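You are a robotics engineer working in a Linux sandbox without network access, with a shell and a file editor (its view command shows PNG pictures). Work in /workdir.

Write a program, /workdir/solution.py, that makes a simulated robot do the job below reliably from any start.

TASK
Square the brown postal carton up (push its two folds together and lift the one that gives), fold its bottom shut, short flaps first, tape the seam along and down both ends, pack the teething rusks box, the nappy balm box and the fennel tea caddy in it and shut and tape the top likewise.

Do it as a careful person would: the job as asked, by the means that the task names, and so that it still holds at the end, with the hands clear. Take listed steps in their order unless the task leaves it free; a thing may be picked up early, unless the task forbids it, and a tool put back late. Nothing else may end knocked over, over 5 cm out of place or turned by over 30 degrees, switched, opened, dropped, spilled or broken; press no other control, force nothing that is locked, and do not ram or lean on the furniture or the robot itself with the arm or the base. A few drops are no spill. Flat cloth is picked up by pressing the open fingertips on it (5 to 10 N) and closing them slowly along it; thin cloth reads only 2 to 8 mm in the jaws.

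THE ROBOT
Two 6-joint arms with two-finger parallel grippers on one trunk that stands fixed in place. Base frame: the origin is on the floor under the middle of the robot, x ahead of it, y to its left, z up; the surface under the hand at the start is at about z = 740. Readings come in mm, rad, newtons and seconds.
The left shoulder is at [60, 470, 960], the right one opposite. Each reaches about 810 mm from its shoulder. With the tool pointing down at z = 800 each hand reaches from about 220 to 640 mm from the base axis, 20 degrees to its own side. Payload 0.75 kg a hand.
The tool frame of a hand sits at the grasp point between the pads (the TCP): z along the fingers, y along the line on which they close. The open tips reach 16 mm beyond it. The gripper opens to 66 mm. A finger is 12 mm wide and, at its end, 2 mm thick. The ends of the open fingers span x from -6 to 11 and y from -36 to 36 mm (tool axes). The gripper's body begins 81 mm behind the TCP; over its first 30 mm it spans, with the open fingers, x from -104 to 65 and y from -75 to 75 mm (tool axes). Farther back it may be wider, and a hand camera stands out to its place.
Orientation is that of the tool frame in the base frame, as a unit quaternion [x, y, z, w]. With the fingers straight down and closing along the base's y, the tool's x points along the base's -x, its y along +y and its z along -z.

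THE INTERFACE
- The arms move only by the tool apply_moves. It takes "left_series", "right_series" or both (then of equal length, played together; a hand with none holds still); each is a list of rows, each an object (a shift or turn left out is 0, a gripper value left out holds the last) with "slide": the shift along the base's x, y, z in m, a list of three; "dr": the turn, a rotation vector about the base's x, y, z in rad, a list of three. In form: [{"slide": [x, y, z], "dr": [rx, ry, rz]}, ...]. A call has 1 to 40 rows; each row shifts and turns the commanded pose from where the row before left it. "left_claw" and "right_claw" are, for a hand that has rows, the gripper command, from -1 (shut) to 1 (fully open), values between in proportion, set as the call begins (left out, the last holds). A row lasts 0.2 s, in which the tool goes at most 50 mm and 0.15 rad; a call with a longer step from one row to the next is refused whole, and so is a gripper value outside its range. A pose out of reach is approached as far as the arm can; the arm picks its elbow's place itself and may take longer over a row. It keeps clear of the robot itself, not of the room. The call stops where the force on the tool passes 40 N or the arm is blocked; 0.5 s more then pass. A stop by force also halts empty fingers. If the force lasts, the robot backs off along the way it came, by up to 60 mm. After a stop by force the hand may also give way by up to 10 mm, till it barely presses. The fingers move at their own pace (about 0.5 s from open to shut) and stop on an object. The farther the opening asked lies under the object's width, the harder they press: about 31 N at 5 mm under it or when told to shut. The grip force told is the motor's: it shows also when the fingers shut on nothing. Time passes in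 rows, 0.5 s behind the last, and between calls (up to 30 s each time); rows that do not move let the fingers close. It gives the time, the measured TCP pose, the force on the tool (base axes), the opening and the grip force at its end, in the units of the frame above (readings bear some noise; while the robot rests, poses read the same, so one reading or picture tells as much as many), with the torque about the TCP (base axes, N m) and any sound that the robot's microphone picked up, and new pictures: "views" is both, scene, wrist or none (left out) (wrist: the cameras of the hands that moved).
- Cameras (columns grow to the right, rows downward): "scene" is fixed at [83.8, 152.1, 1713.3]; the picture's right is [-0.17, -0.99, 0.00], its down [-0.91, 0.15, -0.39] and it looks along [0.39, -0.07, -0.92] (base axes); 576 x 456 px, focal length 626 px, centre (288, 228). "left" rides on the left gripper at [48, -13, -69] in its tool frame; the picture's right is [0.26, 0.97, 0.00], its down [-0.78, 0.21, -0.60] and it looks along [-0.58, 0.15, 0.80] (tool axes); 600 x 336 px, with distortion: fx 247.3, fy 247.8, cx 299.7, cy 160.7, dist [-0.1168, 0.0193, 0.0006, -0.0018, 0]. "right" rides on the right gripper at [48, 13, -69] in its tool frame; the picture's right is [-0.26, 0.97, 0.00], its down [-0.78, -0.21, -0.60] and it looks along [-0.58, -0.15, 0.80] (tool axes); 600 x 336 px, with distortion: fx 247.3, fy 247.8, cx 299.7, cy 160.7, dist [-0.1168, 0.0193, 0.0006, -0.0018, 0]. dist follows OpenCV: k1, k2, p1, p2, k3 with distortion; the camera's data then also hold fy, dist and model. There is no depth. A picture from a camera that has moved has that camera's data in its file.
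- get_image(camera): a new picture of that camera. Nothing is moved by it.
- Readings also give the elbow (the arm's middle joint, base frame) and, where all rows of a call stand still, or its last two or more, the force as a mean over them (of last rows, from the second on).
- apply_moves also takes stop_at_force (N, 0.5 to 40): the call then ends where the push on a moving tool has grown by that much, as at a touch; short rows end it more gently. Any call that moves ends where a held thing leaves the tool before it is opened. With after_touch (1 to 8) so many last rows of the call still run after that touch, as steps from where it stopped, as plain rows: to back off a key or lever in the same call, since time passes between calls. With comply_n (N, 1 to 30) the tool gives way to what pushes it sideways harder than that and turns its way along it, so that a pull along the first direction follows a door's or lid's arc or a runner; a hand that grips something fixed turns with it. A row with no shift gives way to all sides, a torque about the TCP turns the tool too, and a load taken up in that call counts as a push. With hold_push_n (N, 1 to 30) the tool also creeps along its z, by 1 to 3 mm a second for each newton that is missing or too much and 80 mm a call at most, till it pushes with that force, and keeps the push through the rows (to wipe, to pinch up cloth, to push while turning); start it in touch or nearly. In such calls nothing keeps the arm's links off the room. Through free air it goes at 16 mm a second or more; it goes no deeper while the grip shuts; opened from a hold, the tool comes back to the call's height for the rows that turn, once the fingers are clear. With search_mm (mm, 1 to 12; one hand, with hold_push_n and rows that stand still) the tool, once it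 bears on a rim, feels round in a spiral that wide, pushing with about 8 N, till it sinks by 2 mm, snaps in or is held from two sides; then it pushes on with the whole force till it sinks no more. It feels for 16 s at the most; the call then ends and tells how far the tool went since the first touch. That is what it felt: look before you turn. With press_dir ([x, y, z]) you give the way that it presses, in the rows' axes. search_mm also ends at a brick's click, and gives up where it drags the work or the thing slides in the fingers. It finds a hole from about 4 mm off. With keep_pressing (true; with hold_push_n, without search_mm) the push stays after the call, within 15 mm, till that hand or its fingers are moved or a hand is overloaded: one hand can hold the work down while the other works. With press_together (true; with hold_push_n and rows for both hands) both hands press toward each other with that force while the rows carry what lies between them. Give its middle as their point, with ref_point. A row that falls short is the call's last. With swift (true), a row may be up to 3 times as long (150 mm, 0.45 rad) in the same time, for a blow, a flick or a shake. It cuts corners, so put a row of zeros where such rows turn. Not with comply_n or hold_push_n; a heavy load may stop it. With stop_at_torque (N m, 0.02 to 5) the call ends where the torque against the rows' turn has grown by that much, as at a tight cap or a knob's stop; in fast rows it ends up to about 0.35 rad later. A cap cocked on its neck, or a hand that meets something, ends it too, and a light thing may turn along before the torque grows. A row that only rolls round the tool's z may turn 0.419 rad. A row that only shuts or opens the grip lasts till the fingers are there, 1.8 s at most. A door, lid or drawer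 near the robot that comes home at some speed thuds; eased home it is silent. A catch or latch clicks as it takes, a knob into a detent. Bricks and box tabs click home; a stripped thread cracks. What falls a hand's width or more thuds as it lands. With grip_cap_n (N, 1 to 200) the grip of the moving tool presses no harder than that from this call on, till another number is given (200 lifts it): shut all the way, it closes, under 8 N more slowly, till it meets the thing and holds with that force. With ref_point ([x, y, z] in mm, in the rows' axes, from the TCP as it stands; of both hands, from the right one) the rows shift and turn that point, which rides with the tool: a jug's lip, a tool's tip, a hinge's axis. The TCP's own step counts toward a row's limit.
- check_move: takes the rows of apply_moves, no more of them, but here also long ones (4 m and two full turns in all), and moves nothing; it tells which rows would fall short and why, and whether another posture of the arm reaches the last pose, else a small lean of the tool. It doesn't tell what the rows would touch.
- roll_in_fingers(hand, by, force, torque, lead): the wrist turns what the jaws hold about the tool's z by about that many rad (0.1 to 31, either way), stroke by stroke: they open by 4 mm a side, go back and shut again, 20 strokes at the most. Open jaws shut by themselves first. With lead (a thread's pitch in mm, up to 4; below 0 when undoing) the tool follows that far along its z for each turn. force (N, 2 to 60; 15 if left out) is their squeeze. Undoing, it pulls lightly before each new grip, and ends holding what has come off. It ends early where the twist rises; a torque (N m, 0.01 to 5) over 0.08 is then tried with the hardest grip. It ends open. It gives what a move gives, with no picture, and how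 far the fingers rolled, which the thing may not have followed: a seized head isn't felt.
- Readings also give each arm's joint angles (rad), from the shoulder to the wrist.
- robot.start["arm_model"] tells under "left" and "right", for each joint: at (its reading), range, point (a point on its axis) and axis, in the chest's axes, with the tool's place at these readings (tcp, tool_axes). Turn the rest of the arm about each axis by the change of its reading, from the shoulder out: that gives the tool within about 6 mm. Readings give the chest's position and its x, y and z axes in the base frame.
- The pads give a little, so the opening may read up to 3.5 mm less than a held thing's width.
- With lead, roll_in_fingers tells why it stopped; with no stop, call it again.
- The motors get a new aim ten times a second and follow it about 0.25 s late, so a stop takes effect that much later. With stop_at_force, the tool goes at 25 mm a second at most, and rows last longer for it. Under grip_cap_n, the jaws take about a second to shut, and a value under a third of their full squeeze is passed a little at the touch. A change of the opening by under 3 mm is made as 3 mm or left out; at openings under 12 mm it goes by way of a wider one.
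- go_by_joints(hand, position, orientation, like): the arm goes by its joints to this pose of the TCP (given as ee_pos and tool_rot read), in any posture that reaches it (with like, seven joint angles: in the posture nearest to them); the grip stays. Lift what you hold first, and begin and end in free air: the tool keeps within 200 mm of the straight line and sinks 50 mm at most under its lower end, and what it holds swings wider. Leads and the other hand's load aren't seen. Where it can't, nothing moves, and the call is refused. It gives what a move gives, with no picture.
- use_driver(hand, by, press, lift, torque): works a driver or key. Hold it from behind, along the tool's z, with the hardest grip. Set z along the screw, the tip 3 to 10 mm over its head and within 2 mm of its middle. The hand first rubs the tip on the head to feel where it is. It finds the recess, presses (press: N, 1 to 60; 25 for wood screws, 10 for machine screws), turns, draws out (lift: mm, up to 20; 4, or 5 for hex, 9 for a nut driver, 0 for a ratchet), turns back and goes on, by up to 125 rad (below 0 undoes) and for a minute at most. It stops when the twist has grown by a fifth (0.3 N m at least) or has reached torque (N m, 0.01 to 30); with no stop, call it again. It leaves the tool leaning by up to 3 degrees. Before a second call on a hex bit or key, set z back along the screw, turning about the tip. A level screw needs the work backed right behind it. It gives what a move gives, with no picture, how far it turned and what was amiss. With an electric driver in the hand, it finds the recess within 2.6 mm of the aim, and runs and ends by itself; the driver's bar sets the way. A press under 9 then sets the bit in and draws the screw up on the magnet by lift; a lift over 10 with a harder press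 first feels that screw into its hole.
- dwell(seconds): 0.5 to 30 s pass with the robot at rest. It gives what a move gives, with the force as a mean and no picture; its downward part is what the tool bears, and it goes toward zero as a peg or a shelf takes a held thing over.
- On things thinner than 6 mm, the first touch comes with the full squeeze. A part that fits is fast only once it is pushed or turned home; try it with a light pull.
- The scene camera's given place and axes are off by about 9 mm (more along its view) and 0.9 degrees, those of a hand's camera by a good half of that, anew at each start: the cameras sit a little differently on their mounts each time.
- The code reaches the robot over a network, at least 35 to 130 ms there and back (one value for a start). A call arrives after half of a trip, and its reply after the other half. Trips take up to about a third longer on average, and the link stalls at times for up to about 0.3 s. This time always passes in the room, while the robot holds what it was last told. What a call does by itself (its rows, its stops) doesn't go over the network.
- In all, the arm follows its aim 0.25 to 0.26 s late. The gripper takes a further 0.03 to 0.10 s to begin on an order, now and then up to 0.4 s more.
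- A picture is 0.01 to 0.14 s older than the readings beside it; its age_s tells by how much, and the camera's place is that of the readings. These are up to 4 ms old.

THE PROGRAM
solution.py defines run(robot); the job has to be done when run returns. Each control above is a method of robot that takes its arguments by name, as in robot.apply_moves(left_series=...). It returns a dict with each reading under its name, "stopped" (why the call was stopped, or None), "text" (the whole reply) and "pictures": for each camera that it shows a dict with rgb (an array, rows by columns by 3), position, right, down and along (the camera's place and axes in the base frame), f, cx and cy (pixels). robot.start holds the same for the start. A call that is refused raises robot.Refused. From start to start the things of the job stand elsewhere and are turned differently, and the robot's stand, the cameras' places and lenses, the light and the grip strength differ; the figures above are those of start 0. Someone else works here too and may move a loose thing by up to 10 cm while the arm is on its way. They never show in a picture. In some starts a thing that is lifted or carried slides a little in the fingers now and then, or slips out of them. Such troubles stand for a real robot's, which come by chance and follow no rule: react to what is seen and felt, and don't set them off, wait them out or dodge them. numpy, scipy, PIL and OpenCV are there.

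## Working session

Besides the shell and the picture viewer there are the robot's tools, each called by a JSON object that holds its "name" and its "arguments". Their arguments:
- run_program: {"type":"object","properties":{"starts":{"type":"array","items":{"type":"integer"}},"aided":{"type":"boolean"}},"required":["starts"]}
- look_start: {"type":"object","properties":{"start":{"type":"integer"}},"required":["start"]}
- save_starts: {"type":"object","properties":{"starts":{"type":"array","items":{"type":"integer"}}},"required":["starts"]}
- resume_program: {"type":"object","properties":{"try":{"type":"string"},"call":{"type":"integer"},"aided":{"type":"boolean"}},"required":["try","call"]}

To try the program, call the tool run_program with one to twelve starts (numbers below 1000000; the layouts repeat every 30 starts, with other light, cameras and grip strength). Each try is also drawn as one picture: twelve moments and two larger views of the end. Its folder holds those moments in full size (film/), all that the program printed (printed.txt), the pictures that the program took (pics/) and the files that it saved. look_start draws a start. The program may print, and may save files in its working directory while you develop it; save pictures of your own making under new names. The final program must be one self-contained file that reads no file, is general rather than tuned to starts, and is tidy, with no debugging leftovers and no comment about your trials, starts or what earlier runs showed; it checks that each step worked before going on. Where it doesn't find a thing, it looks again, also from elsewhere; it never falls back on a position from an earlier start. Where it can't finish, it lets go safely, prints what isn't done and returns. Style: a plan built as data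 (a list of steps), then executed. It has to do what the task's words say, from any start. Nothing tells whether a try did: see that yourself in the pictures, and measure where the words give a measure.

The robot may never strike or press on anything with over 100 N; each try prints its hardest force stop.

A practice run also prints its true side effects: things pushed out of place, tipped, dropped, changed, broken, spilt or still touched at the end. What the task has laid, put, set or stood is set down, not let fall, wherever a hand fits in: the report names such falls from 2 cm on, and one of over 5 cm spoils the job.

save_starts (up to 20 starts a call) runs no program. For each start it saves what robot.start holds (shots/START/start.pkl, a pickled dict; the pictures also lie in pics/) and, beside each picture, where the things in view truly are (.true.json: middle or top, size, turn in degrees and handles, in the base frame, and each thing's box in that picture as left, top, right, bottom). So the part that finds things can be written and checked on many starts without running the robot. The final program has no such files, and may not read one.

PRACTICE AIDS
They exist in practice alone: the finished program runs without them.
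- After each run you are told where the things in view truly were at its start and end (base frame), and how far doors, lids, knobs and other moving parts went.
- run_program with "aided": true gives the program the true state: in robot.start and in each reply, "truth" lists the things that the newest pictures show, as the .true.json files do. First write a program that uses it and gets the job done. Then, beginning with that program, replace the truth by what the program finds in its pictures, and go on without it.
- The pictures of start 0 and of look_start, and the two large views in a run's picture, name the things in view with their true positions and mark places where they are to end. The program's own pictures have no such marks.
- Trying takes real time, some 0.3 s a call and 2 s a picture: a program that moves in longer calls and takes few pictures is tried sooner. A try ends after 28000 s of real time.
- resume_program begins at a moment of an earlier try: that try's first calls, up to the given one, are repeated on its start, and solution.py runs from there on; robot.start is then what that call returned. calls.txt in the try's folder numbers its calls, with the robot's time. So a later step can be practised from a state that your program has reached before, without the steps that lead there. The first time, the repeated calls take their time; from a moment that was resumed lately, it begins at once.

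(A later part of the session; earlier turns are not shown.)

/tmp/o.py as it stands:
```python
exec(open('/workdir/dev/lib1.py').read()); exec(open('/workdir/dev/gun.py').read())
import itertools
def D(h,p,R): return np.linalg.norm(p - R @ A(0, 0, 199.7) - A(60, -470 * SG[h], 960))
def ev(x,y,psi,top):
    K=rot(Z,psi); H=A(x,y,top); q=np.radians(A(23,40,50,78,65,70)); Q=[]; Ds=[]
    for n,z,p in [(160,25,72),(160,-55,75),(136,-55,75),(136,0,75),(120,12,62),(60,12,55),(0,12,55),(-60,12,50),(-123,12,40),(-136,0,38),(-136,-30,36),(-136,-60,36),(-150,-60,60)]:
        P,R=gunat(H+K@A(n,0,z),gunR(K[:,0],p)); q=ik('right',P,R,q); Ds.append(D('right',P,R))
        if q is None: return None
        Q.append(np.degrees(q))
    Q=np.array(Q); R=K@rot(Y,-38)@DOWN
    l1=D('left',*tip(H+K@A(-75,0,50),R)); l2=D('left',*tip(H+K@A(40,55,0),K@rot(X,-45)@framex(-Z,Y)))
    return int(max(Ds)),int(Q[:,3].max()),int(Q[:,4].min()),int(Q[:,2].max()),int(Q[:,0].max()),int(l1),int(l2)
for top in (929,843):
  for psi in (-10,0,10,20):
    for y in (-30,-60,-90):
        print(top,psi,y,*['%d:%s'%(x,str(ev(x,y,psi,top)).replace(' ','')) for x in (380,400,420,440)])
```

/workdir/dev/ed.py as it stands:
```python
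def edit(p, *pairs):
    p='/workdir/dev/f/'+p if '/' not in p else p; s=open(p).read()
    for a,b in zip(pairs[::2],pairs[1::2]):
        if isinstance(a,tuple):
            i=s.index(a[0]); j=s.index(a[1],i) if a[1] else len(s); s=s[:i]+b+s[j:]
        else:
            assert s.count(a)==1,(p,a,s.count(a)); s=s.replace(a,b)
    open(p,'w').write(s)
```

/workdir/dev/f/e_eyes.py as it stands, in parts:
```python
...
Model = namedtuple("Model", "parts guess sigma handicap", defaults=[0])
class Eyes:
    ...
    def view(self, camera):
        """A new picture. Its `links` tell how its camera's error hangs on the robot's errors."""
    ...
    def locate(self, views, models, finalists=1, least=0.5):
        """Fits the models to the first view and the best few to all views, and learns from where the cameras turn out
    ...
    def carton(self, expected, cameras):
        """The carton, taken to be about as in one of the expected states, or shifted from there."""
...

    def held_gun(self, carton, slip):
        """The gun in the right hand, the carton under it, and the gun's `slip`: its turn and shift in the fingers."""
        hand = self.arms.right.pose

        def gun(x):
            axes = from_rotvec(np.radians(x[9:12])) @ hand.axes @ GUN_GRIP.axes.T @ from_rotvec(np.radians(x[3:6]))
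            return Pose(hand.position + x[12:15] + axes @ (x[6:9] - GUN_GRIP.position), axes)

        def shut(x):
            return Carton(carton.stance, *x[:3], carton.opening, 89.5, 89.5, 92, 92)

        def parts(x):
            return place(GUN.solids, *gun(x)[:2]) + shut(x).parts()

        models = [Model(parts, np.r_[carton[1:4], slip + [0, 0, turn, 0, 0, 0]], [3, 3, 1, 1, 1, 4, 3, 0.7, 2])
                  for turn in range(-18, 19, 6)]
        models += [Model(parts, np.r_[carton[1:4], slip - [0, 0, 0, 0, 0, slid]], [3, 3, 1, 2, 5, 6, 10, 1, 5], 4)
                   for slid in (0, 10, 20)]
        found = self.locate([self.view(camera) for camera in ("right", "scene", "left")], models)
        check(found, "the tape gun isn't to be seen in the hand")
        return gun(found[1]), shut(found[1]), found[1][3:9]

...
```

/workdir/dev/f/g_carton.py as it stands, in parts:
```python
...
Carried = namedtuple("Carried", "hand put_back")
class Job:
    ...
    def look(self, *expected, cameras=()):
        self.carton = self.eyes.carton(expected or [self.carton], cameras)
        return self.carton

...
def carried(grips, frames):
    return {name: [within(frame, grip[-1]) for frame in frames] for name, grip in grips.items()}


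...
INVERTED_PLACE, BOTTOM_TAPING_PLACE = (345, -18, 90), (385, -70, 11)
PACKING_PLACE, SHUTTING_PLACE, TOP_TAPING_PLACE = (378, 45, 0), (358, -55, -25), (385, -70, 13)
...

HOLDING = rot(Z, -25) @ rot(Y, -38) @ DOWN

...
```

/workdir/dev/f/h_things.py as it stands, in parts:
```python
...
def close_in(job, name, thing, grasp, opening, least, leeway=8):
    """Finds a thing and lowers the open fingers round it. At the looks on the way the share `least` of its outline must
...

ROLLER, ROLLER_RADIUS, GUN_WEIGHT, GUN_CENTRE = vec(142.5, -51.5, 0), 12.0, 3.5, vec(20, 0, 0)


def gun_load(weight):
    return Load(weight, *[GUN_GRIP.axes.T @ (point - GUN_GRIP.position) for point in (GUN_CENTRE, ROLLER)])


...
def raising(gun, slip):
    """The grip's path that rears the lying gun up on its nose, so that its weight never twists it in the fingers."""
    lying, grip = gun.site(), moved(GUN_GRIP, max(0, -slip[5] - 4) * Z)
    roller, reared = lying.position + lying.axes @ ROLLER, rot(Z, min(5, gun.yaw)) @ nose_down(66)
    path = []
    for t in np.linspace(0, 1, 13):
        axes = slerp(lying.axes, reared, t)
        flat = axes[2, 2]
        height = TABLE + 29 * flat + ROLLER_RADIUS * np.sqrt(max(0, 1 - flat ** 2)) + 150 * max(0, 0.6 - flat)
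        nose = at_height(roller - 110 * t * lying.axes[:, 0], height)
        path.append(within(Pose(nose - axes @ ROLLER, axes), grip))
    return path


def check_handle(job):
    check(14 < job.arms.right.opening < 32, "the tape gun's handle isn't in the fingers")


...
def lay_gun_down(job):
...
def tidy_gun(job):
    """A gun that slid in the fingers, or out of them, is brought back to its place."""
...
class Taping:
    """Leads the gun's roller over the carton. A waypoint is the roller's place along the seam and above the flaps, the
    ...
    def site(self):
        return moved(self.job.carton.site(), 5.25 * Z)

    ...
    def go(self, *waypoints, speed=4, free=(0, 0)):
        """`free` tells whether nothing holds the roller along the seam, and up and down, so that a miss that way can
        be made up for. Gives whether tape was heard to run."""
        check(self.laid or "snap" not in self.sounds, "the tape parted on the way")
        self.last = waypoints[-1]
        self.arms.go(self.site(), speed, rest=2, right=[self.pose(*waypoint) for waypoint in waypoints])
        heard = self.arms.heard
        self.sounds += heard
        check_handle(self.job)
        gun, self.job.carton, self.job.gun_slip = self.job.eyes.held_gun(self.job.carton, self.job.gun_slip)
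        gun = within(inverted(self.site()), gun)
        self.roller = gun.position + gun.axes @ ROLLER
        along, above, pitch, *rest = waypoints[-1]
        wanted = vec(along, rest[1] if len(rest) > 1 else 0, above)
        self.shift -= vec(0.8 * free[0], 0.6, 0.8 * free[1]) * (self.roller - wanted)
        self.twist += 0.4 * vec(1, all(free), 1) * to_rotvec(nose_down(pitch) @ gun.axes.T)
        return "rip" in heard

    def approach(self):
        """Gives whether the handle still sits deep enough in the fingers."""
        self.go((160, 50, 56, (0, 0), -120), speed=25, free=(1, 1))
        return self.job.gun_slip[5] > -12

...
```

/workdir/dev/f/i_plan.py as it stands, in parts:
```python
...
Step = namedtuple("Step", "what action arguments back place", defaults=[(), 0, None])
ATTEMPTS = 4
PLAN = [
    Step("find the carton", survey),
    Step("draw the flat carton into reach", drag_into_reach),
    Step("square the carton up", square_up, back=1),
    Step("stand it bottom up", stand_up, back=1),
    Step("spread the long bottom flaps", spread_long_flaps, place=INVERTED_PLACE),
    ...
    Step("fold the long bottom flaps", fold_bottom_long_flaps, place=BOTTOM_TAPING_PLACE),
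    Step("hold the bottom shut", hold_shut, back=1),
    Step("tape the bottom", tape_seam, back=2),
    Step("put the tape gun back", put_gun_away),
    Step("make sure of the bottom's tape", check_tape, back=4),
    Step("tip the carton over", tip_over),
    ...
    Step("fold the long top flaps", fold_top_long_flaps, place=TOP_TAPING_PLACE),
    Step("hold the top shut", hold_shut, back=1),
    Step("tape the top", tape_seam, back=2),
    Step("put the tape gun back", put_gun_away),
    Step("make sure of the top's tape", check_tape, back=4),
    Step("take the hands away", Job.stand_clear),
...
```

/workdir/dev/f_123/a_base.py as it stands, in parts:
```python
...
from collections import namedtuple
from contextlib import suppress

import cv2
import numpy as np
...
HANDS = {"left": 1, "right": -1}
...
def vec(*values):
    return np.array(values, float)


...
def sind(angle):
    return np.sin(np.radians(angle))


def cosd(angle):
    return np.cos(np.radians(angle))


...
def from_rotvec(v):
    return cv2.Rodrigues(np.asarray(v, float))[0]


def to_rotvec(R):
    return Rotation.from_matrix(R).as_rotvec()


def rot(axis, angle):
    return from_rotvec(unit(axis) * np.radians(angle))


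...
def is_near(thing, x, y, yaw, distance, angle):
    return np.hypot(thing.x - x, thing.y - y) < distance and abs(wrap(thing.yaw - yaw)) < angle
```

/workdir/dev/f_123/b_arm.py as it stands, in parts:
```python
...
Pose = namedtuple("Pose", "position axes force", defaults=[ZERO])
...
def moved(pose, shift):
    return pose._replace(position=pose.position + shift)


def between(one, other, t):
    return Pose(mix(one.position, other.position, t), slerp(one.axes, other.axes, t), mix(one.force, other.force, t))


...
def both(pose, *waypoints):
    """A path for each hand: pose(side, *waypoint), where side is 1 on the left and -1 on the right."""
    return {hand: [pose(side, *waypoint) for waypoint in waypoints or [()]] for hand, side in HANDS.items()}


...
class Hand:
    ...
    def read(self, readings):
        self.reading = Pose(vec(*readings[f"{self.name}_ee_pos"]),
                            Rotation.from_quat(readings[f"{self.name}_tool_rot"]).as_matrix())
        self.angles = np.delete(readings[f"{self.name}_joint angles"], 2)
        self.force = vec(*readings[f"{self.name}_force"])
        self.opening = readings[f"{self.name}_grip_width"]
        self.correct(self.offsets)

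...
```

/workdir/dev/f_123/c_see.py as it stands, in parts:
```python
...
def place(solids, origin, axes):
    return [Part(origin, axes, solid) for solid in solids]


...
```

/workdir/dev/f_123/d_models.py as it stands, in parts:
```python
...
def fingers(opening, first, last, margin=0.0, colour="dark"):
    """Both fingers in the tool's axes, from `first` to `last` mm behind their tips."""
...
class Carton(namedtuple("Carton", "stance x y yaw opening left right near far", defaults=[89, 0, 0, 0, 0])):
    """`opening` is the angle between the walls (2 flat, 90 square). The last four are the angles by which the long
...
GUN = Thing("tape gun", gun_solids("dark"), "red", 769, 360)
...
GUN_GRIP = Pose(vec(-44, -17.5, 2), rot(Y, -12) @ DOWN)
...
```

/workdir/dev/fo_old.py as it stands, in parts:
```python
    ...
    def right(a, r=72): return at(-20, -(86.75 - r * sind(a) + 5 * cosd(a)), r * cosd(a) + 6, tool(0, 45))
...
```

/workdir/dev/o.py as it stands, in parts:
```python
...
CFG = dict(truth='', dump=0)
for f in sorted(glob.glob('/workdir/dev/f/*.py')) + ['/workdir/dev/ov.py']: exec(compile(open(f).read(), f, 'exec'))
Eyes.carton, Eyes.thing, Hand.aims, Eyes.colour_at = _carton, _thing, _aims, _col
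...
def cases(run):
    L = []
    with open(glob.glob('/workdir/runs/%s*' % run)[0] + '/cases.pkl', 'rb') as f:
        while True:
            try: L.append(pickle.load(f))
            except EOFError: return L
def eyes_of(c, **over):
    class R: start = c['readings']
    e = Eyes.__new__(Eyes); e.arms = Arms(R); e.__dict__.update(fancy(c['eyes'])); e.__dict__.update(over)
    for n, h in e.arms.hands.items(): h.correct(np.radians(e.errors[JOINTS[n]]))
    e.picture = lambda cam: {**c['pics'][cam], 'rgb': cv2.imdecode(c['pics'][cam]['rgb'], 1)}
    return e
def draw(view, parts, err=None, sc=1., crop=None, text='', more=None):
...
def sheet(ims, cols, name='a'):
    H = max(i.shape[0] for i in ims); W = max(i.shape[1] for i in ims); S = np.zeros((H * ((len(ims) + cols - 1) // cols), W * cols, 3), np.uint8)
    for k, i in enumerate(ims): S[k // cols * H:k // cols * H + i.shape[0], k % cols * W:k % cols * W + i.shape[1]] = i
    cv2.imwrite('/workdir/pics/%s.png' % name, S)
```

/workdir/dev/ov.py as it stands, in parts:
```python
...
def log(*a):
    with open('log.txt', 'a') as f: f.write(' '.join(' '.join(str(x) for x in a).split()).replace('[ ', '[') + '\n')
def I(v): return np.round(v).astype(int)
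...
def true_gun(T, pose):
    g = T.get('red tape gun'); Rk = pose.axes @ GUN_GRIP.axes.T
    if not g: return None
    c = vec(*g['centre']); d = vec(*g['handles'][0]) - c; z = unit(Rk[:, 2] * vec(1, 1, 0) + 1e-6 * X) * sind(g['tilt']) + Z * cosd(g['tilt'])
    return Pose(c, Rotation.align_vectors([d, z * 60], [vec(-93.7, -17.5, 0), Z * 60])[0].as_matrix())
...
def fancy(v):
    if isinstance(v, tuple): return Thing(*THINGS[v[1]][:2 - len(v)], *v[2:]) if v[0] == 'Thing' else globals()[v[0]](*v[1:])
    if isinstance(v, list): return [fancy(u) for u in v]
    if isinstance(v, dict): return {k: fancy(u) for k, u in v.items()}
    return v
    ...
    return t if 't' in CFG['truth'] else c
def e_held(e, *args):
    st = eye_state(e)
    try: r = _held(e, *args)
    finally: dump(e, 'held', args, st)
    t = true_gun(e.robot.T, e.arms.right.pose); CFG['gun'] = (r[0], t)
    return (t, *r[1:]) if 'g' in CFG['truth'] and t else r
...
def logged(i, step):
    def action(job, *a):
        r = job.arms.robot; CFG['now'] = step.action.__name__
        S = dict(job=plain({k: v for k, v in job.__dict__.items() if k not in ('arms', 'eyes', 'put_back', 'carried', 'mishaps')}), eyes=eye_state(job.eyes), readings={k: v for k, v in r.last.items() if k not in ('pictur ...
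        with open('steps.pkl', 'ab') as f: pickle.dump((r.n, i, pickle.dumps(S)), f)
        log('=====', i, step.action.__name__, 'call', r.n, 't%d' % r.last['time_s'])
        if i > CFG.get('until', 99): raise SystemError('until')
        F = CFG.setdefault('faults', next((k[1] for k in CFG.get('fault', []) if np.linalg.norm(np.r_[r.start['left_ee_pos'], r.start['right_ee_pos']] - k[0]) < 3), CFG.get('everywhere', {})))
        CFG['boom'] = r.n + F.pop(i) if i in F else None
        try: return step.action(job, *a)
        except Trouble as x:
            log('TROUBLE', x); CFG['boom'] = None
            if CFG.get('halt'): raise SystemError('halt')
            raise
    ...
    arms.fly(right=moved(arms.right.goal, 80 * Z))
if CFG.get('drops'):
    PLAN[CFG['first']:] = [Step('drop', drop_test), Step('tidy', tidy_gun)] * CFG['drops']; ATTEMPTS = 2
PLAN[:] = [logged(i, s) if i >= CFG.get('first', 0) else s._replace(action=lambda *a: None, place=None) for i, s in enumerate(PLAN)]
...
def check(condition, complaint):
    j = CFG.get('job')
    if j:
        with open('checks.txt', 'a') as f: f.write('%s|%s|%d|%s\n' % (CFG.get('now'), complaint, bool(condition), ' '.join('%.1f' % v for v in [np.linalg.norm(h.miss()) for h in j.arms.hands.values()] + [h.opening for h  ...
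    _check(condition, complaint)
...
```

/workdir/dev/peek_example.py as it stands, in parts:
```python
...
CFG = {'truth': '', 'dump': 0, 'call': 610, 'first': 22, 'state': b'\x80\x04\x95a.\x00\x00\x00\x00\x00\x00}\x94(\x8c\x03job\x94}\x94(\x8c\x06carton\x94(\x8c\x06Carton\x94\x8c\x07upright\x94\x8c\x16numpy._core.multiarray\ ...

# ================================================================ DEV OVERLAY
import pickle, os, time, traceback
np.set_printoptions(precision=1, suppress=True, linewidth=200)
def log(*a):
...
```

```bash
cd /workdir; sed -n '/===== 9 /,/===== 12/p' runs/128_start186/log.txt | grep -v " T \[\|tape gun\|!!" | cut -c1-130 | head -40;  sed -n '/call 441/,/===== 12/p' runs/128_start186/log.txt | grep " T \[\|!!" | tail -16 | cut -c1-130; cat > /tmp/t1.py <<'E'
exec(open('/workdir/dev/o.py').read())
L=[c for c in cases('128_start186') if c['kind']=='held']
ims=[]
for C in L[:6]:
    e=eyes_of(C); a=fancy(C['args']); h=e.arms.right.pose
    r=e.held_gun(*a)
    t=true_gun(C['T'], h)
    print(C['n'], np.round(r[2],1), 'true', np.round(np.degrees(to_rotvec((h.axes@GUN_GRIP.axes.T).T@t.axes)),1), np.round(GUN_GRIP.position-t.axes.T@(h.position-t.position),1))
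    for cam in ('right','scene'):
        v=e.view(cam)
        ims.append(draw(v, place(GUN.solids,*r[0][:2])+r[1].parts(), crop=None if cam=='right' else (400,336), sc=1 if cam=='right' else 1.5, text=C['n'], more=place(GUN.solids,*t[:2])))
sheet(ims[:4],2)
E
python3 /tmp/t1.py
```

```text
===== 9 tape_seam call 151 t339
201 STOP stopped in row 3 (right hand): the arm was blocked; the commanded pose is now the measured
202 STOP stopped in row 7 (right hand): the arm was blocked; the commanded pose is now the measured
TROUBLE stopped in row 7 (right hand): the arm was blocked; the commanded pose is now the measured one
242 carton 3 inverted [350 -92 2 91 54 54 96 96] err [1.5 3.1 0. ] [0 1 -1 2 -8] 5.5s
245 carton 3 inverted [350 -92 2 91 54 54 96 96] err [1.1 3.4 -0. ] [0 1 -1 4 -9] 4.9s
248 carton 3 inverted [350 -92 2 91 54 54 96 96] err [0.9 3.4 0. ] [0 1 -2 4 -9] 4.9s
251 carton 3 inverted [350 -92 2 91 54 54 96 96] err [0.9 3.4 0. ] [0 1 -1 5 -10] 4.9s
254 carton 3 inverted [350 -92 2 91 54 54 96 96] err [0.8 3.4 0. ] [0 1 -2 6 -11] 4.9s
===== 7 fold_bottom_long_flaps call 254 t505
259 carton 3 inverted [350 -92 2 91 54 54 96 96] err [2.6 1. 0.1] [-1 1 0 6 -11] 1.0s
===== 8 hold_shut call 261 t550
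272 carton 2 inverted [350 -91 2 91 90 91 99 96] err [5.2 0.1 -0.1] [0 0 -1 -7 -4] 2.6s
===== 9 tape_seam call 272 t580
TROUBLE the tape doesn't take on the near end
393 STOP stopped in row 15 (right hand): the arm was blocked; the commanded pose is now the measure
393 HEARD snap
411 carton 3 inverted [361 -85 13 91 91 90 97 100] err [3.7 -0.5 -0.7] [0 -1 -1 -5 -8] 5.0s
414 carton 3 inverted [361 -85 13 91 91 90 97 100] err [4.2 -0.3 -0.6] [0 -1 -1 -5 -8] 4.1s
417 carton 3 inverted [361 -85 13 91 91 90 97 100] err [4.6 -0.2 -0.6] [0 -1 -1 -5 -8] 4.1s
420 carton 3 inverted [361 -85 13 91 91 90 97 100] err [4.9 -0. -0.6] [0 -1 -1 -5 -8] 3.8s
423 carton 3 inverted [361 -85 13 91 91 90 97 100] err [5.2 0. -0.7] [-1 -1 -1 -5 -8] 4.0s
===== 7 fold_bottom_long_flaps call 423 t808
428 carton 3 inverted [361 -85 13 91 91 90 97 100] err [4. 0.3 -0.7] [-1 -1 -1 -5 -8] 0.9s
===== 8 hold_shut call 430 t849
441 carton 2 inverted [362 -85 13 91 91 91 96 98] err [5.4 -0.3 -0.7] [-1 -1 -1 -4 -6] 2.5s
===== 9 tape_seam call 441 t879
555 HEARD snap
===== 10 put_gun_away call 562 t1070
===== 11 check_tape call 572 t1097
573 carton 1 inverted [361 -84 13 91 91 90 97 100] err [6.8 -1.6 -0.6] [0 -1 -1 -5 -8] 0.3s
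574 COLOUR tape [48 48 47 46 47 47 47 47 48 48 48 47 48 48 48 49 49 48 48 48 47 48 49]
578 COLOUR tape [21 18 26 31 38 37]
===== 12 tip_over call 578 t1107
498 T [78 11 66] (-1.5, -8) > [83 -4 9] p64 e [0 -1 2] M-0.6 w22 D461 rip
505 T [48 11 66] (-1.5, -8) > [51 -5 9] p65 e [1 -1 2] M-0.5 w22 D435 rip, rip
509 T [18 11 66] (-1.5, -8) > [21 -2 9] p64 e [-1 1 2] M-0.6 w23 D408 rip
513 T [-12 11 66] (-1.5, -8) > [-8 1 9] p64 e [1 -1 2] M-0.5 w23 D382 rip, rip
517 T [-42 11 66] (-1.5, -8) > [-37 0 10] p64 e [-1 0 4] M-0.6 w23 D358 rip
521 T [-72 11 66] (-1.5, -8) > [-64 2 10] p63 e [0 -2 2] M-0.6 w23 D334 rip, rip
525 T [-102 11 66] (-1.5, -8) > [-93 -1 10] p63 e [-2 0 2] M-0.8 w23 D311 rip
529 T [-117 11 66] (-1.5, -8) > [-110 -1 10] p64 e [-1 1 3] M-0.7 w23 D300 rip
534 T [-143 8 28] > [-143 -1 4] p28 e [-5 -2 3] M0.3 w22 D163
538 T [-142 -11 28] > [-140 0 -15] p29 e [-3 -1 4] M0.2 w22 D154
542 T [-135 -11 28] (6, 0) > [-136 -1 -22] p32 e [-2 -1 4] M0.9 w23 D156 rip
546 T [-135 -24 28] (7.5, -1) > [-137 -3 -39] p33 e [-1 -3 3] M1.0 w23 D149 rip
550 T [-135 -31 28] (9.0, -1) > [-135 -5 -47] p34 e [-2 -1 2] M1.1 w24 D149 rip
554 T [-157 6 38] > [-185 5 -18] p50 e [2 -1 4] M0.4 w24 D197
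558 T [-165 60 45] > [-195 1 40] p57 e [3 1 3] M0.4 w24 D255 snap
562 T [-100 85 60] (0, 0) > [-123 -196 75] p68 e [-1 0 0] M0.1 w23 D345
168 [ 0.2  0.2 10.3  2.9  0.3  0.7] true [ 5.9 13.9 -0.7] [25.5 -2.  -5.2]
172 [ 0.1  0.1 10.6  1.9  0.7  0.6] true [ 5.5 14.8 -0.8] [24.1 -3.3 -5.1]
176 [ 0.2  0.5 10.9  2.7  0.7  0.7] true [ 5.3 14.4 -0.1] [25.8 -3.9 -5. ]
180 [ 0.5  0.9 18.2  2.3  0.6  0.4] true [ 6.  15.   3.3] [26.3 -4.9 -5.2]
184 [-0.9 10.  18.6 26.6  0.6 -0.3] true [ 0.9 10.2 17.8] [29.4 -3.4 -4.2]
188 [-0.8 10.2 18.7 29.7 -0.  -0.3] true [ 0.2 10.1 18.6] [28.4 -3.  -3.6]
```

View /workdir/pics/a.png

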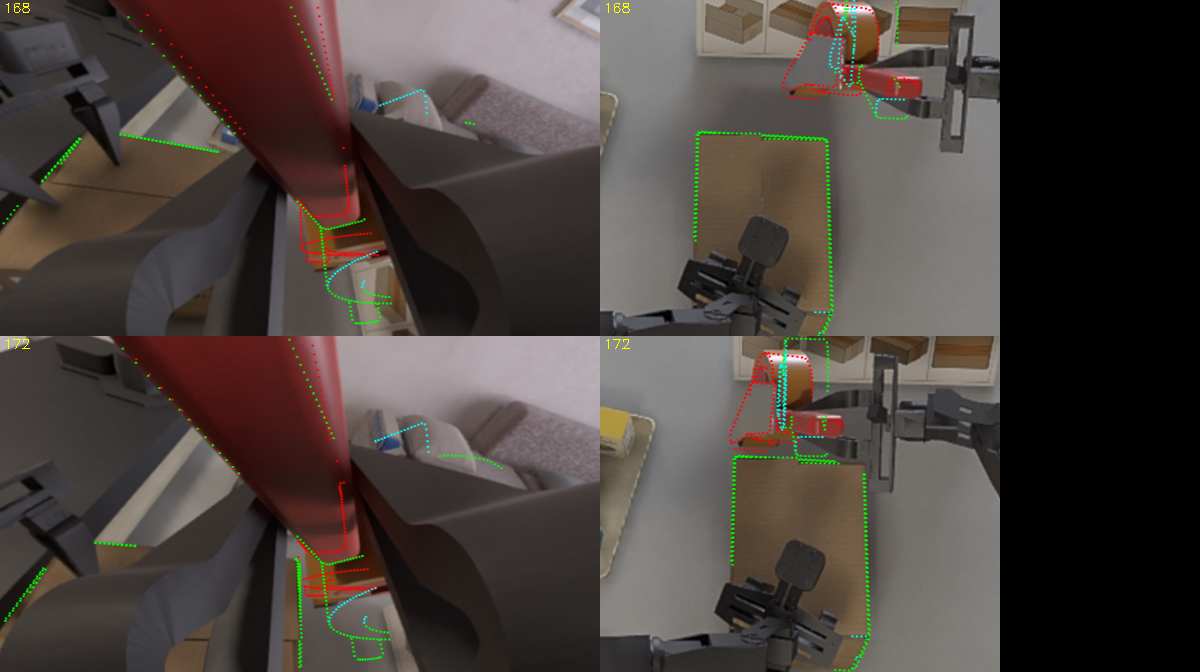

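```bash
cd /workdir; cat > /tmp/e1.py <<'E'
exec(open('dev/ed.py').read())
edit('dev/f/h_things.py', '''    lying, grip = gun.site(), moved(GUN_GRIP, max(0, -slip[5] - 4) * Z)
''', '''    _, turn, _, along, _, deep = slip - np.clip(slip, -SLIP_NOISE, SLIP_NOISE)
    lying, grip = gun.site(), Pose(GUN_GRIP.position - vec(along, 0, deep), rot(Y, -turn) @ GUN_GRIP.axes)
''', '''GUN_CENTRE = vec(142.5, -51.5, 0), 12.0, 3.5, vec(20, 0, 0)
''', '''GUN_CENTRE = vec(142.5, -51.5, 0), 12.0, 3.5, vec(20, 0, 0)
SLIP_NOISE, SLIP_ALLOWED = np.repeat([2, 4], 3), vec(10, 6, 20, 12, 12, 12)
''', '''still sits deep enough in the fingers."""''', '''still sits well in the fingers."""''',
'''return self.job.gun_slip[5] > -12''', '''return (abs(self.job.gun_slip) < SLIP_ALLOWED).all()''')
edit('dev/f/g_carton.py', '''HOLDING = ''', '''def drag_shut(job, x, y, yaw):
    """A carton that has got shifted is drawn back by the fingers that press its long flaps."""
    if not is_near(job.carton, x, y, yaw, 20, 6):
        goal = job.carton._replace(x=x, y=y, yaw=yaw, left=90, right=90, near=92, far=92)
        job.might_be = [goal]
        frames = [between(job.carton.site(), goal.site(), t) for t in np.linspace(0, 1, 6)]
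        job.arms.go(speed=8, turn=0.06, rest=2, **carried(both(on_long_flap, (90, 0, 8.5)), frames))
        check(is_near(job.look(goal, cameras=HANDS), x, y, yaw, 25, 8), "the carton didn't come along")


HOLDING = ''')
edit('dev/f/i_plan.py', '''    Step("hold the bottom shut", hold_shut, back=1),
    Step("tape the bottom", tape_seam, back=2),
''', '''    Step("keep the seam in the gun's reach", drag_shut, BOTTOM_TAPING_PLACE, back=1),
    Step("hold the bottom shut", hold_shut, back=2),
    Step("tape the bottom", tape_seam, back=3),
''', '''    Step("hold the top shut", hold_shut, back=1),
    Step("tape the top", tape_seam, back=2),
''', '''    Step("keep the seam in the gun's reach", drag_shut, TOP_TAPING_PLACE, back=1),
    Step("hold the top shut", hold_shut, back=2),
    Step("tape the top", tape_seam, back=3),
''', '''bottom's tape", check_tape, back=4)''', '''bottom's tape", check_tape, back=5)''', '''top's tape", check_tape, back=4)''', '''top's tape", check_tape, back=5)''')
edit('dev/ov.py', '''if CFG.get('drops'):
''', '''def slip_test(job):
    arms = job.arms; rng = np.random.default_rng(CFG['seed']); CFG['seed'] += 1
    a, m = rng.uniform(0, 90), rng.uniform(8, 30)
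    slip = vec(0, rng.uniform(-3, 18), 0, m * sind(a), 0, -min(m * cosd(a), 20)); log('SLIP', slip)
    grip = Pose(GUN_GRIP.position - slip[3:], rot(Y, -slip[1]) @ GUN_GRIP.axes)
    gun = close_in(job, 'right', GUN, GUN_GRIP, 53, least=.38); arms.go(gun.site(), 8, right=grip)
    job.gun_place, job.gun_slip, job.gun_astray = job.gun_place or gun, np.zeros(6), True
    arms.grip(right=0); job.carried = Carried("right", lambda: lay_gun_down(job))
    slip += np.sign(slip) * SLIP_NOISE
    arms.go(speed=12, turn=0.06, right=raising(gun, slip)[1:]); arms.right.load = gun_load(GUN_WEIGHT)
    try: log('APPROACH', Taping(job).approach(), job.gun_slip)
    except Trouble as x: log('LOST', x)
    if CFG['slips'] < 0: job.gun_slip = slip
    lay_gun_down(job); tidy_gun(job)
if CFG.get('slips'):
    CFG['slips'] = int(CFG['slips']); PLAN[CFG['first']:] = [Step('slip', slip_test)] * abs(CFG['slips']); ATTEMPTS = 2
if CFG.get('drops'):
''')
E
python3 /tmp/e1.py; dev/B from=108_start158:9 slips=-14 seed=1
```

```text
resume /workdir/runs/108_start158 call 151
```

{"name": "resume_program", "arguments": {"try": "108_start158", "call": 151, "aided": true}}

```text
start 158: the program ran to its end; ended at 1150 s after 393 calls; force stops 0; side effects: parcel back bottom is still touched; parcel front bottom is still touched; picture: runs/129_start158/film.png
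truly, at the start (base frame, mm): brown postal carton middle [434.0, 19.0, 742.0], turned -74.0 degrees; teething rusks box middle [552.0, 276.0, 779.0], turned -96.0 degrees; brown postal carton inside top [391.0, 6.0, 828.0], turned -74.0 degrees; nappy balm box middle [378.0, 293.0, 761.0], turned -92.0 degrees; fennel tea caddy middle [465.0, 284.0, 780.0], turned -96.0 degrees; brown postal carton back bottom flap middle [392.0, -171.0, 752.0], turned to 0.0 degrees (shut 90.0, open 0.0); brown postal carton front bottom flap middle [344.0, -8.0, 742.0], turned to 0.0 degrees (shut 90.0, open 0.0); brown postal carton left bottom flap middle [338.0, 27.0, 749.0], turned to 0.0 degrees (shut 90.0, open 0.0); cream goods tray middle [467.0, 284.0, 747.0], turned -96.0 degrees; brown postal carton back wall middle [482.0, -144.0, 752.0], turned to 178.0 degrees (shut 90.0, open 0.0); brown postal carton left wall middle [424.0, 52.0, 749.0], turned to 2.0 degrees (shut 90.0, open 0.0); brown postal carton back top flap middle [572.0, -118.0, 752.0], turned to 0.0 degrees (shut 90.0, open 0.0); brown postal carton front top flap middle [524.0, 45.0, 742.0], turned to 0.0 degrees (shut 90.0, open 0.0); brown postal carton left top flap middle [510.0, 78.0, 749.0], turned to 0.0 degrees (shut 90.0, open 0.0); red tape gun middle [405.0, -388.0, 769.0], turned 32.0 degrees; postal carton leaflet middle [758.0, -88.0, 873.0], turned -80.0 degrees
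truly, at the end (base frame, mm): brown postal carton middle [371.0, 12.0, 876.0], turned -169.0 degrees; teething rusks box middle [552.0, 276.0, 779.0], turned -96.0 degrees; brown postal carton inside top [388.0, -73.0, 921.0], turned -169.0 degrees; nappy balm box middle [378.0, 293.0, 761.0], turned -92.0 degrees; fennel tea caddy middle [465.0, 284.0, 780.0], turned -96.0 degrees; brown postal carton right bottom flap middle [307.0, -90.0, 919.0], turned to 95.8 degrees (shut 90.0, open 0.0); brown postal carton right wall middle [265.0, -97.0, 876.0], turned to 87.7 degrees (shut 90.0, open 0.0); brown postal carton front bottom flap middle [380.0, -30.0, 927.0], turned to 90.4 degrees (shut 90.0, open 0.0); brown postal carton back bottom flap middle [390.0, -117.0, 927.0], turned to 90.4 degrees (shut 90.0, open 0.0); brown postal carton back wall middle [398.0, -159.0, 876.0], turned to 92.3 degrees (shut 90.0, open 0.0); brown postal carton left bottom flap middle [462.0, -57.0, 918.0], turned to 96.6 degrees (shut 90.0, open 0.0); brown postal carton right top flap middle [265.0, -96.0, 786.0], turned to 0.0 degrees (shut 90.0, open 0.0); brown postal carton front top flap middle [371.0, 12.0, 783.0], turned to 0.2 degrees (shut 90.0, open 0.0); brown postal carton back top flap middle [398.0, -159.0, 783.0], turned to 0.4 degrees (shut 90.0, open 0.0); brown postal carton left wall middle [504.0, -50.0, 876.0], turned to 87.7 degrees (shut 90.0, open 0.0); red tape gun middle [404.0, -388.0, 769.0], turned 33.0 degrees
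truly, parts that move: brown postal carton back bottom flap turns from 90 (shut) to 0 (open) degrees: 0 at the start, 0 to 90.4 on the way, 90.4 at the end; brown postal carton front bottom flap turns from 90 (shut) to 0 (open) degrees: 0 at the start, 0 to 90.4 on the way, 90.4 at the end; brown postal carton left bottom flap turns from 90 (shut) to 0 (open) degrees: 0 at the start, 0 to 96.7 on the way, 96.6 at the end; brown postal carton back wall turns from 90 (shut) to 0 (open) degrees: 178 at the start, 92.2 to 178 on the way, 92.3 at the end; brown postal carton left wall turns from 90 (shut) to 0 (open) degrees: 2 at the start, 2 to 87.8 on the way, 87.7 at the end; brown postal carton back top flap turns from 90 (shut) to 0 (open) degrees: 0 at the start, 0 to 1.1 on the way, 0.4 at the end; brown postal carton front top flap turns from 90 (shut) to 0 (open) degrees: 0 at the start, -0.1 to 0.5 on the way, 0.2 at the end; brown postal carton left top flap turns from 90 (shut) to 0 (open) degrees: 0 at the start, 0 to 0 on the way, 0 at the end
The carton is packed and taped.
```

```bash
cd /workdir; grep -E "SLIP|APPR|LOST| T |roll|STOP|TROUB|HEARD|FAIL" runs/129*/log.txt | cut -c1-110
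```

```text
SLIP [0. 0. 0. 20.8 0. -20. ]
169 T [160 50 56] (0, 0) > [172 -93 36] p57 e [2 -1 2] M0.3 w22 D509
APPROACH False [-2.1 0.4 0.1 17.5 0. -20.6]
177 tape gun [408 -388 33] err [-2.3 2.4 -0.7] roll 0 0 (0, 769.0, 769.0)
SLIP [0. 14.1 0. 5.8 0. -13.4]
196 T [160 50 56] (0, 0) > [160 -55 60] p55 e [1 -56 -11] M0.2 w22 D505
APPROACH True [-0.3 0.5 -0.8 2.4 -0.7 -1.5]
203 tape gun [405 -387 33] err [-3. 1.8 -0.1] roll 0 0 (0, 769.0, 769.0)
SLIP [0. 13.8 0. 1.8 0. -13.1]
222 T [160 50 56] (0, 0) > [160 -59 62] p55 e [14 -56 -4] M0.2 w22 D505
APPROACH True [-0.3 0. 3.1 -0.7 -0.3 -1.2]
229 tape gun [406 -388 33] err [-2.9 1.6 -0.5] roll 0 0 (0, 769.0, 769.0)
SLIP [0. 17.5 0. 19.2 0. -1.7]
248 T [160 50 56] (0, 0) > [163 -51 46] p57 e [49 -61 39] M0.2 w22 D503
APPROACH True [-0.1 0.5 18.2 -0.3 -0.3 0.2]
256 tape gun [404 -385 33] err [-4. 1. -0.1] roll 0 0 (0, 769.0, 769.0)
SLIP [0. 7.8 0. 24.6 0. -7.8]
275 T [160 50 56] (0, 0) > [169 -80 38] p57 e [1 -2 5] M0.2 w22 D503
APPROACH False [-2.8 8.4 0.7 16.6 -0.6 -9.6]
283 tape gun [407 -389 32] err [-3. 0.5 -0.1] roll 0 0 (0, 769.0, 769.0)
SLIP [0. 4.8 0. 11.6 0. -10.3]
302 T [160 50 56] (0, 0) > [164 -89 50] p56 e [2 -2 1] M0.2 w22 D504
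APPROACH True [-1.2 5.6 0.5 5.5 0.5 -8.5]
310 tape gun [406 -390 32] err [-3.9 0.3 0.2] roll 0 0 (0, 769.0, 769.0)
SLIP [0. 13.3 0. 23.1 0. -15.4]
329 T [160 50 56] (0, 0) > [166 -49 45] p56 e [10 -65 18] M0.2 w22 D503
APPROACH True [0.2 0.5 5. -2.7 0.3 -0.1]
337 tape gun [410 -385 32] err [-3.9 -0.7 -0.1] roll 0 0 (0, 769.0, 769.0)
SLIP [0. 3.7 0. 14.6 0. -20. ]
356 T [160 50 56] (0, 0) > [161 -80 48] p57 e [2 -1 2] M0.2 w22 D503
APPROACH False [-1.8 3.8 0.2 8.1 0.4 -20.1]
363 tape gun [408 -385 32] err [-3.6 -0.8 -0.3] roll 0 0 (0, 769.0, 769.0)
SLIP [0. 9.7 0. 14. 0. -2.9]
382 T [160 50 56] (0, 0) > [163 -74 50] p57 e [23 -36 17] M0.2 w22 D504
APPROACH True [-0.1 0.6 7.8 2.1 0.2 -2.6]
390 tape gun [406 -387 33] err [-2.9 -0.8 -0.6] roll 0 0 (0, 769.0, 769.0)
SLIP [0. 14.4 0. 12.5 0. -0.9]
409 T [160 50 56] (0, 0) > [160 -73 44] p58 e [0 -3 2] M0.2 w22 D503
APPROACH False [-1.9 9.5 -1.7 9.2 0.4 -9. ]
417 tape gun [412 -380 34] err [-2.4 -1.3 -0.5] roll 0 0 (0, 769.0, 769.0)
SLIP [0. 9.6 0. 3.8 0. -18.6]
436 T [160 50 56] (0, 0) > [161 -67 59] p55 e [1 -5 1] M0.2 w22 D504
APPROACH False [-2.5 9.2 1. -0.3 -0. -16.6]
443 tape gun [408 -385 33] err [-3.4 -1.4 -0.4] roll 0 0 (0, 769.0, 769.0)
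SLIP [0. 1. 0. 11.1 0. -20. ]
462 T [160 50 56] (0, 0) > [166 -91 50] p56 e [0 -3 2] M0.2 w22 D507
APPROACH False [-2.1 1.3 0.5 3.3 0.4 -17.9]
469 tape gun [404 -388 33] err [-4. -1.8 -0.3] roll 0 0 (0, 769.0, 769.0)
SLIP [0. 14. 0. 26.2 0. -5.7]
488 T [160 50 56] (0, 0) > [166 -50 41] p57 e [32 -63 31] M0.2 w22 D504
APPROACH True [-0.2 0. 12.5 1.6 0.4 -2.7]
496 tape gun [407 -385 33] err [-4.2 -2. -0.6] roll 0 0 (0, 769.0, 769.0)
SLIP [0. 11.8 0. 15.4 0. -4.2]
515 T [160 50 56] (0, 0) > [163 -65 46] p56 e [22 -46 20] M0.2 w22 D503
APPROACH True [-0.1 0.4 8.8 -0.1 0.3 -1.8]
516 HEARD thud
523 tape gun [483 -331 34] err [-3.3 -3.9 -0.5] roll 0 0 (0, 769.0, 769.0)
543 tape gun [404 -388 33] err [-3. -2.2 -0.8] roll 0 0 (0, 769.0, 769.0)
```

```bash
cd /workdir; cat > /tmp/t3.py <<'E'
exec(open('/workdir/dev/o.py').read())
import glob
def held(self, carton, slip, variant):
    hand = self.arms.right.pose
    def gun(x):
        axes = from_rotvec(np.radians(x[9:12])) @ hand.axes @ GUN_GRIP.axes.T @ from_rotvec(np.radians(x[3:6]))
        return Pose(hand.position + x[12:15] + axes @ (x[6:9] - GUN_GRIP.position), axes)
    def shut(x): return Carton(carton.stance, *x[:3], carton.opening, 89.5, 89.5, 92, 92)
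    def parts(x): return place(GUN.solids, *gun(x)[:2]) + shut(x).parts()
    models = [Model(parts, np.r_[carton[1:4], slip + [0, 0, turn, 0, 0, 0]], [3, 3, 1, 1, 1, 4, 3, 0.7, 2]) for turn in range(-18, 19, 6)]
    models += [Model(parts, np.r_[carton[1:4], slip + [0, turn, 0, along, 0, deep]], [3, 3, 1, 2, 4, 3, 8, 1, 6], 4) for turn in (0, 10, 20) for along in (0, 20) for deep in (0, -15)]
    cams, fin = [(("right", "scene", "left"), 1), (("right", "scene", "left"), 4), (("scene", "right", "left"), 3)][variant]
    found = self.locate([self.view(camera) for camera in cams], models, fin)
    if not found: return None
    return gun(found[1]), shut(found[1]), found[1][3:9]
part=int(sys.argv[1]); k=0
for run in ['129_start158','128_start186','123_start183','123_start186','105_start139','123_start169','122_start166','123_start176','108_start162']:
    for C in [c for c in cases(run) if c['kind']=='held']:
        a=fancy(C['args']); first=not np.any(a[1])
        if not first: continue
        k+=1
        if k%2!=part: continue
        row=[]
        for v in (0,1,2):
            e=eyes_of(C); t=true_gun(C['T'], e.arms.right.pose)
            if not t: break
            t0=time.process_time(); r=held(e,*a,v); 
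            row += ['|','%.0f'%np.linalg.norm(r[0].position+r[0].axes@ROLLER-t.position-t.axes@ROLLER), I(r[2]), '%.0fs'%(time.process_time()-t0)] if r else ['| None']
        if row: print(run,C['n'],*row,flush=True)
E
(OMP_NUM_THREADS=1 OPENBLAS_NUM_THREADS=1 timeout 560 python3 /tmp/t3.py 0 > /tmp/h0.txt &  OMP_NUM_THREADS=1 OPENBLAS_NUM_THREADS=1 timeout 560 python3 /tmp/t3.py 1 > /tmp/h1.txt; wait); cat /tmp/h0.txt /tmp/h1.txt | sort | tr -s ' '
```

```text
105_start139 165 | 8 [-1 3 0 -4 1 2] 4s | 8 [-1 3 0 -4 1 2] 6s | 9 [ 0 2 0 -1 0 -1] 5s
105_start139 474 | 7 [ -2 -6 -2 -1 1 -14] 4s | 7 [ -2 -6 -2 -1 1 -14] 5s | 8 [ -2 -6 -2 0 0 -14] 5s
108_start162 165 | 10 [ 0 0 -1 -3 1 -1] 4s | 10 [ 0 0 -1 -3 1 -1] 6s | 11 [ 0 0 0 -2 0 0] 4s
108_start162 466 | 11 [ 0 0 0 -4 1 0] 3s | 11 [ 0 0 0 -4 1 0] 4s | 11 [ 0 0 0 -2 0 0] 3s
122_start166 162 | 10 [-1 1 0 0 1 -2] 3s | 9 [-2 3 0 -4 2 0] 5s | 10 [-1 2 0 -2 0 0] 5s
122_start166 546 | 10 [-2 3 -1 -2 1 2] 5s | 10 [-2 3 -1 -2 1 2] 6s | 10 [-1 2 0 1 0 0] 5s
123_start169 164 | 8 [-1 0 0 -1 1 1] 4s | 8 [-1 0 0 -1 1 1] 5s | 7 [-1 0 1 0 0 0] 5s
123_start169 477 | 8 [-1 -3 -1 -1 1 -8] 3s | 8 [-2 -3 -1 -1 1 -8] 5s | 8 [ -2 -3 -1 0 0 -10] 5s
123_start176 165 | 11 [-1 0 0 -4 1 -1] 4s | 11 [-1 0 0 -4 1 -1] 6s | 12 [ 0 0 0 -2 0 -1] 6s
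123_start176 469 | 8 [-1 0 0 -4 1 -2] 5s | 8 [-1 0 0 -4 1 -2] 6s | 8 [-1 0 0 -2 0 -1] 4s
123_start183 168 | 4 [ -1 -3 -2 -6 1 -20] 4s | 4 [ -1 -3 -2 -6 1 -20] 5s | 3 [ -1 -2 -2 -5 0 -19] 5s
123_start186 168 | 6 [ 0 -6 -1 0 1 -15] 4s | 6 [ 0 -6 -1 0 1 -15] 5s | 23 [ 0 -6 0 21 0 -15] 5s
123_start186 476 | 7 [-1 -1 0 -2 0 1] 4s | 7 [-1 -1 0 -2 0 1] 6s | 7 [-1 0 0 -1 0 0] 5s
128_start186 168 | 9 [-1 14 1 23 0 1] 4s | 9 [-1 14 1 23 0 1] 5s | 9 [-1 14 1 23 0 0] 4s
128_start186 289 | 5 [ 0 0 0 -3 0 0] 4s | 5 [ 0 0 0 -3 0 0] 5s | 6 [ 0 -1 0 -2 0 0] 4s
128_start186 458 | 9 [-1 -1 1 -5 0 0] 4s | 9 [-1 -1 1 -5 0 0] 5s | 9 [-1 -1 1 -2 0 0] 5s
128_start186 763 | 7 [-1 0 0 -2 0 2] 4s | 7 [-1 0 0 -2 0 2] 5s | 7 [-1 0 0 -1 0 0] 5s
129_start158 169 | 3 [ -2 0 0 18 0 -21] 4s | 3 [ -2 0 0 18 0 -21] 5s | 3 [ -2 0 0 18 1 -20] 5s
129_start158 196 | 6 [ -2 14 1 2 0 -14] 4s | 6 [ -2 14 1 2 0 -14] 5s | 6 [ -1 14 0 2 0 -14] 5s
129_start158 222 | 6 [ -2 14 1 -1 0 -13] 4s | 6 [ -2 14 1 -1 0 -13] 5s | 5 [ -1 14 1 -1 0 -13] 5s
129_start158 248 | 4 [-1 18 -1 18 1 1] 4s | 4 [-1 18 -1 18 1 1] 5s | 4 [-1 18 0 17 0 1] 5s
129_start158 275 | 6 [ 0 9 0 18 1 -7] 4s | 6 [ 0 9 0 18 1 -7] 5s | 6 [ 0 9 0 20 0 -5] 5s
129_start158 302 | 7 [ 0 6 0 4 1 -7] 4s | 7 [ 0 6 0 4 1 -7] 5s | 7 [ 0 6 0 5 0 -10] 5s
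129_start158 329 | 7 [ 0 15 0 19 0 -12] 4s | 6 [ 0 15 0 19 1 -12] 5s | 7 [ 0 15 0 20 0 -13] 5s
129_start158 356 | 5 [ -2 4 0 8 0 -20] 4s | 6 [ -2 4 0 8 1 -20] 5s | 6 [ -2 4 0 9 0 -18] 5s
129_start158 382 | 7 [ 0 11 0 9 1 -2] 4s | 7 [ 0 11 0 9 1 -2] 5s | 7 [ 0 11 0 11 0 -2] 5s
129_start158 409 | 9 [-2 10 -2 9 0 -9] 3s | 9 [-2 10 -2 9 0 -9] 5s | 8 [ -2 9 -2 8 0 -11] 5s
129_start158 436 | 10 [ -3 9 1 0 0 -16] 4s | 10 [ -3 9 1 0 0 -16] 5s | 9 [ 0 10 1 -2 0 -15] 5s
129_start158 462 | 9 [ -2 1 1 3 0 -18] 4s | 9 [ -2 1 1 3 0 -18] 5s | 8 [ 0 2 0 4 0 -17] 5s
129_start158 488 | 9 [-1 16 0 21 1 -2] 4s | 9 [-1 16 0 21 1 -2] 5s | 9 [-1 17 0 22 0 -2] 5s
129_start158 515 | 11 [ 0 13 0 11 1 -1] 4s | 10 [ 0 13 0 12 1 -1] 5s | 10 [ 0 13 0 13 0 -2] 5s
```

```bash
cd /workdir; cat > /tmp/e1.py <<'E'
exec(open('dev/ed.py').read())
edit('dev/f/e_eyes.py', ('''        models += [Model(parts, np.r_[carton[1:4], slip - ''', '''        found = self.locate([self.view(camera) for camera in ("right"'''), '''        slides = product((-10, 0, 10, 20), (0, 20), (0, -15)) if carried else [(0, 0, 0)]
        models += [Model(parts, np.r_[carton[1:4], slip + [0, turn, 0, along, 0, deep]], [3, 3, 1, 2, 5, 5, 9, 1, 7], 4)
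                   for turn, along, deep in slides]
''', '''    def held_gun(self, carton, slip):
        """The gun in the right hand, the carton under it, and the gun's `slip`: its turn and shift in the fingers."""
''', '''    def held_gun(self, carton, slip, carried):
        """The gun in the right hand, the carton under it, and the gun's `slip`: its turn and shift in the fingers.
        Where it was just `carried` through the air, it may have slid a good way."""
''')
edit('dev/f/a_base.py', '''from contextlib import suppress
''', '''from contextlib import suppress
from itertools import product
''')
edit('dev/f/h_things.py', '''        heard = self.arms.heard
''', '''        job, heard = self.job, self.arms.heard
''', '''        check_handle(self.job)
        gun, self.job.carton, self.job.gun_slip = self.job.eyes.held_gun(self.job.carton, self.job.gun_slip)
''', '''        check_handle(job)
        gun, job.carton, job.gun_slip = job.eyes.held_gun(job.carton, job.gun_slip, carried=speed > 10)
''')
edit('dev/ov.py', 'def e_held(e, *args):\n', 'def e_held(e, *args, carried=False):\n    args = args + (carried,) if len(args) < 3 else args\n')
E
python3 /tmp/e1.py; awk 'length>120{print FILENAME": "FNR}' dev/f/*.py; cat > /tmp/t3.py <<'E'
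exec(open('/workdir/dev/o.py').read())
part=int(sys.argv[1]); k=0
for run in ['129_start158','128_start186','123_start183','123_start186','105_start139','128_start184','128_start178','128_start189']:
    L=[c for c in cases(run) if c['kind']=='held']
    for i,C in enumerate(L):
        a=fancy(C['args']); first=not np.any(a[1]); last=i+1==len(L) or not np.any(fancy(L[i+1]['args'])[1])
        if not (first or last or not np.any(fancy(L[i-1]['args'])[1])): continue
        k+=1
        if k%2!=part: continue
        e=eyes_of(C); t=true_gun(C['T'], e.arms.right.pose)
        if not t: continue
        r=e.held_gun(*a,True); print(run,C['n'],'F' if first else 'L' if last else 'S','%.0f'%np.linalg.norm(r[0].position+r[0].axes@ROLLER-t.position-t.axes@ROLLER), I(r[2]),flush=True)
E
(OMP_NUM_THREADS=1 OPENBLAS_NUM_THREADS=1 timeout 560 python3 /tmp/t3.py 0 > /tmp/h0.txt &  OMP_NUM_THREADS=1 OPENBLAS_NUM_THREADS=1 timeout 560 python3 /tmp/t3.py 1 > /tmp/h1.txt; wait); cat /tmp/h0.txt /tmp/h1.txt | sort | tr -s ' ' | sed 's/_start//' | paste - - -
```

```text
105139 165 F 8 [-1 3 0 -4 1 2]	105139 169 S 8 [-1 3 0 -4 1 2]	105139 273 L 4 [ 1 1 -9 8 0 3]
105139 474 F 8 [ -2 -6 -2 -1 1 -14]	105139 478 S 8 [ -2 -6 -2 -1 1 -14]	105139 578 L 7 [ 1 -9 -7 5 0 -13]
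123183 168 F 4 [ -1 -3 -2 -6 1 -20]	123183 172 S 4 [ -1 -3 -2 -5 1 -22]	123183 284 L 3 [ 0 -23 -25 5 -1 -22]
123186 168 F 6 [ 0 -6 -1 0 1 -15]	123186 172 S 4 [ 0 -6 0 0 1 -15]	123186 276 L 3 [ 0 -9 -8 4 0 -15]
123186 476 F 7 [-1 -1 0 -2 0 1]	123186 480 S 9 [-1 -1 0 -2 0 1]	123186 584 L 2 [ 1 -2 -7 13 0 2]
128178 164 F 6 [-1 1 -1 0 1 0]	128178 168 S 3 [ 0 2 -1 -1 1 1]	128178 284 L 4 [ 1 1 -10 2 0 3]
128178 485 F 4 [ 1 1 -1 -2 1 1]	128178 489 S 5 [ 0 1 -1 -2 1 2]	128178 597 L 4 [ 2 2 -9 3 0 3]
128184 161 F 2 [ 1 1 0 0 0 -1]	128184 165 S 4 [1 2 0 0 1 0]	128184 289 L 4 [ 1 0 -12 12 0 2]
128184 490 F 4 [ 0 1 0 -1 1 1]	128184 494 S 3 [1 2 0 0 1 1]	128184 614 L 5 [ 1 3 -7 6 0 4]
128186 168 F 9 [-1 14 1 23 0 1]	128186 172 S 12 [-1 14 0 24 1 1]	128186 200 L 7 [-1 9 22 30 0 -1]
128186 289 F 5 [ 0 0 0 -3 0 0]	128186 293 S 7 [ 0 -1 0 -4 0 1]	128186 389 L 8 [ 1 -1 -3 -2 0 1]
128186 458 F 9 [-1 -1 1 -5 0 0]	128186 462 S 8 [-1 -1 1 -5 0 0]	128186 562 L 4 [ 0 -5 -7 1 -1 0]
128186 763 F 7 [-1 0 0 -2 0 2]	128186 767 S 6 [ 0 0 0 -1 0 2]	128186 867 L 4 [ 1 -3 -7 1 -1 3]
128189 165 F 6 [ 1 1 -1 -3 0 1]	128189 169 S 5 [ 0 1 0 -8 1 1]	128189 269 L 3 [ 2 -3 -6 -3 1 1]
128189 470 F 7 [ 0 0 0 -3 0 3]	128189 474 S 8 [ 0 1 0 -4 0 4]	128189 574 L 6 [ 2 0 -5 -2 1 5]
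129158 169 F 3 [ -2 0 0 18 0 -21]	129158 196 F 6 [ -2 14 1 2 1 -13]	129158 222 F 5 [ -2 14 1 -1 0 -13]
129158 248 F 4 [-1 18 -1 18 1 1]	129158 275 F 5 [ 0 9 0 19 1 -7]	129158 302 F 7 [ 0 6 0 4 1 -7]
129158 329 F 7 [ 0 15 0 19 0 -12]	129158 356 F 5 [ -2 4 0 8 0 -20]	129158 382 F 7 [ 0 11 0 9 1 -2]
129158 409 F 8 [-2 10 -2 9 0 -9]	129158 436 F 9 [ 0 10 0 -3 1 -14]	129158 462 F 9 [ -2 1 1 3 0 -18]
129158 488 F 9 [ 0 16 0 21 1 -2]	129158 515 F 10 [ 0 13 0 12 1 -1]	
```

```bash
cd /workdir; python3 - <<'E'
exec(open('dev/ed.py').read())
edit('dev/ov.py', "        r = job.arms.robot; CFG['now']", "        job.attempt = max(job.attempt, CFG.get('attempt', 0)); r = job.arms.robot; CFG['now']")
E
dev/B from=128_start186:7:1 attempt=1 until=12
```

```text
resume /workdir/runs/128_start186 call 254
```

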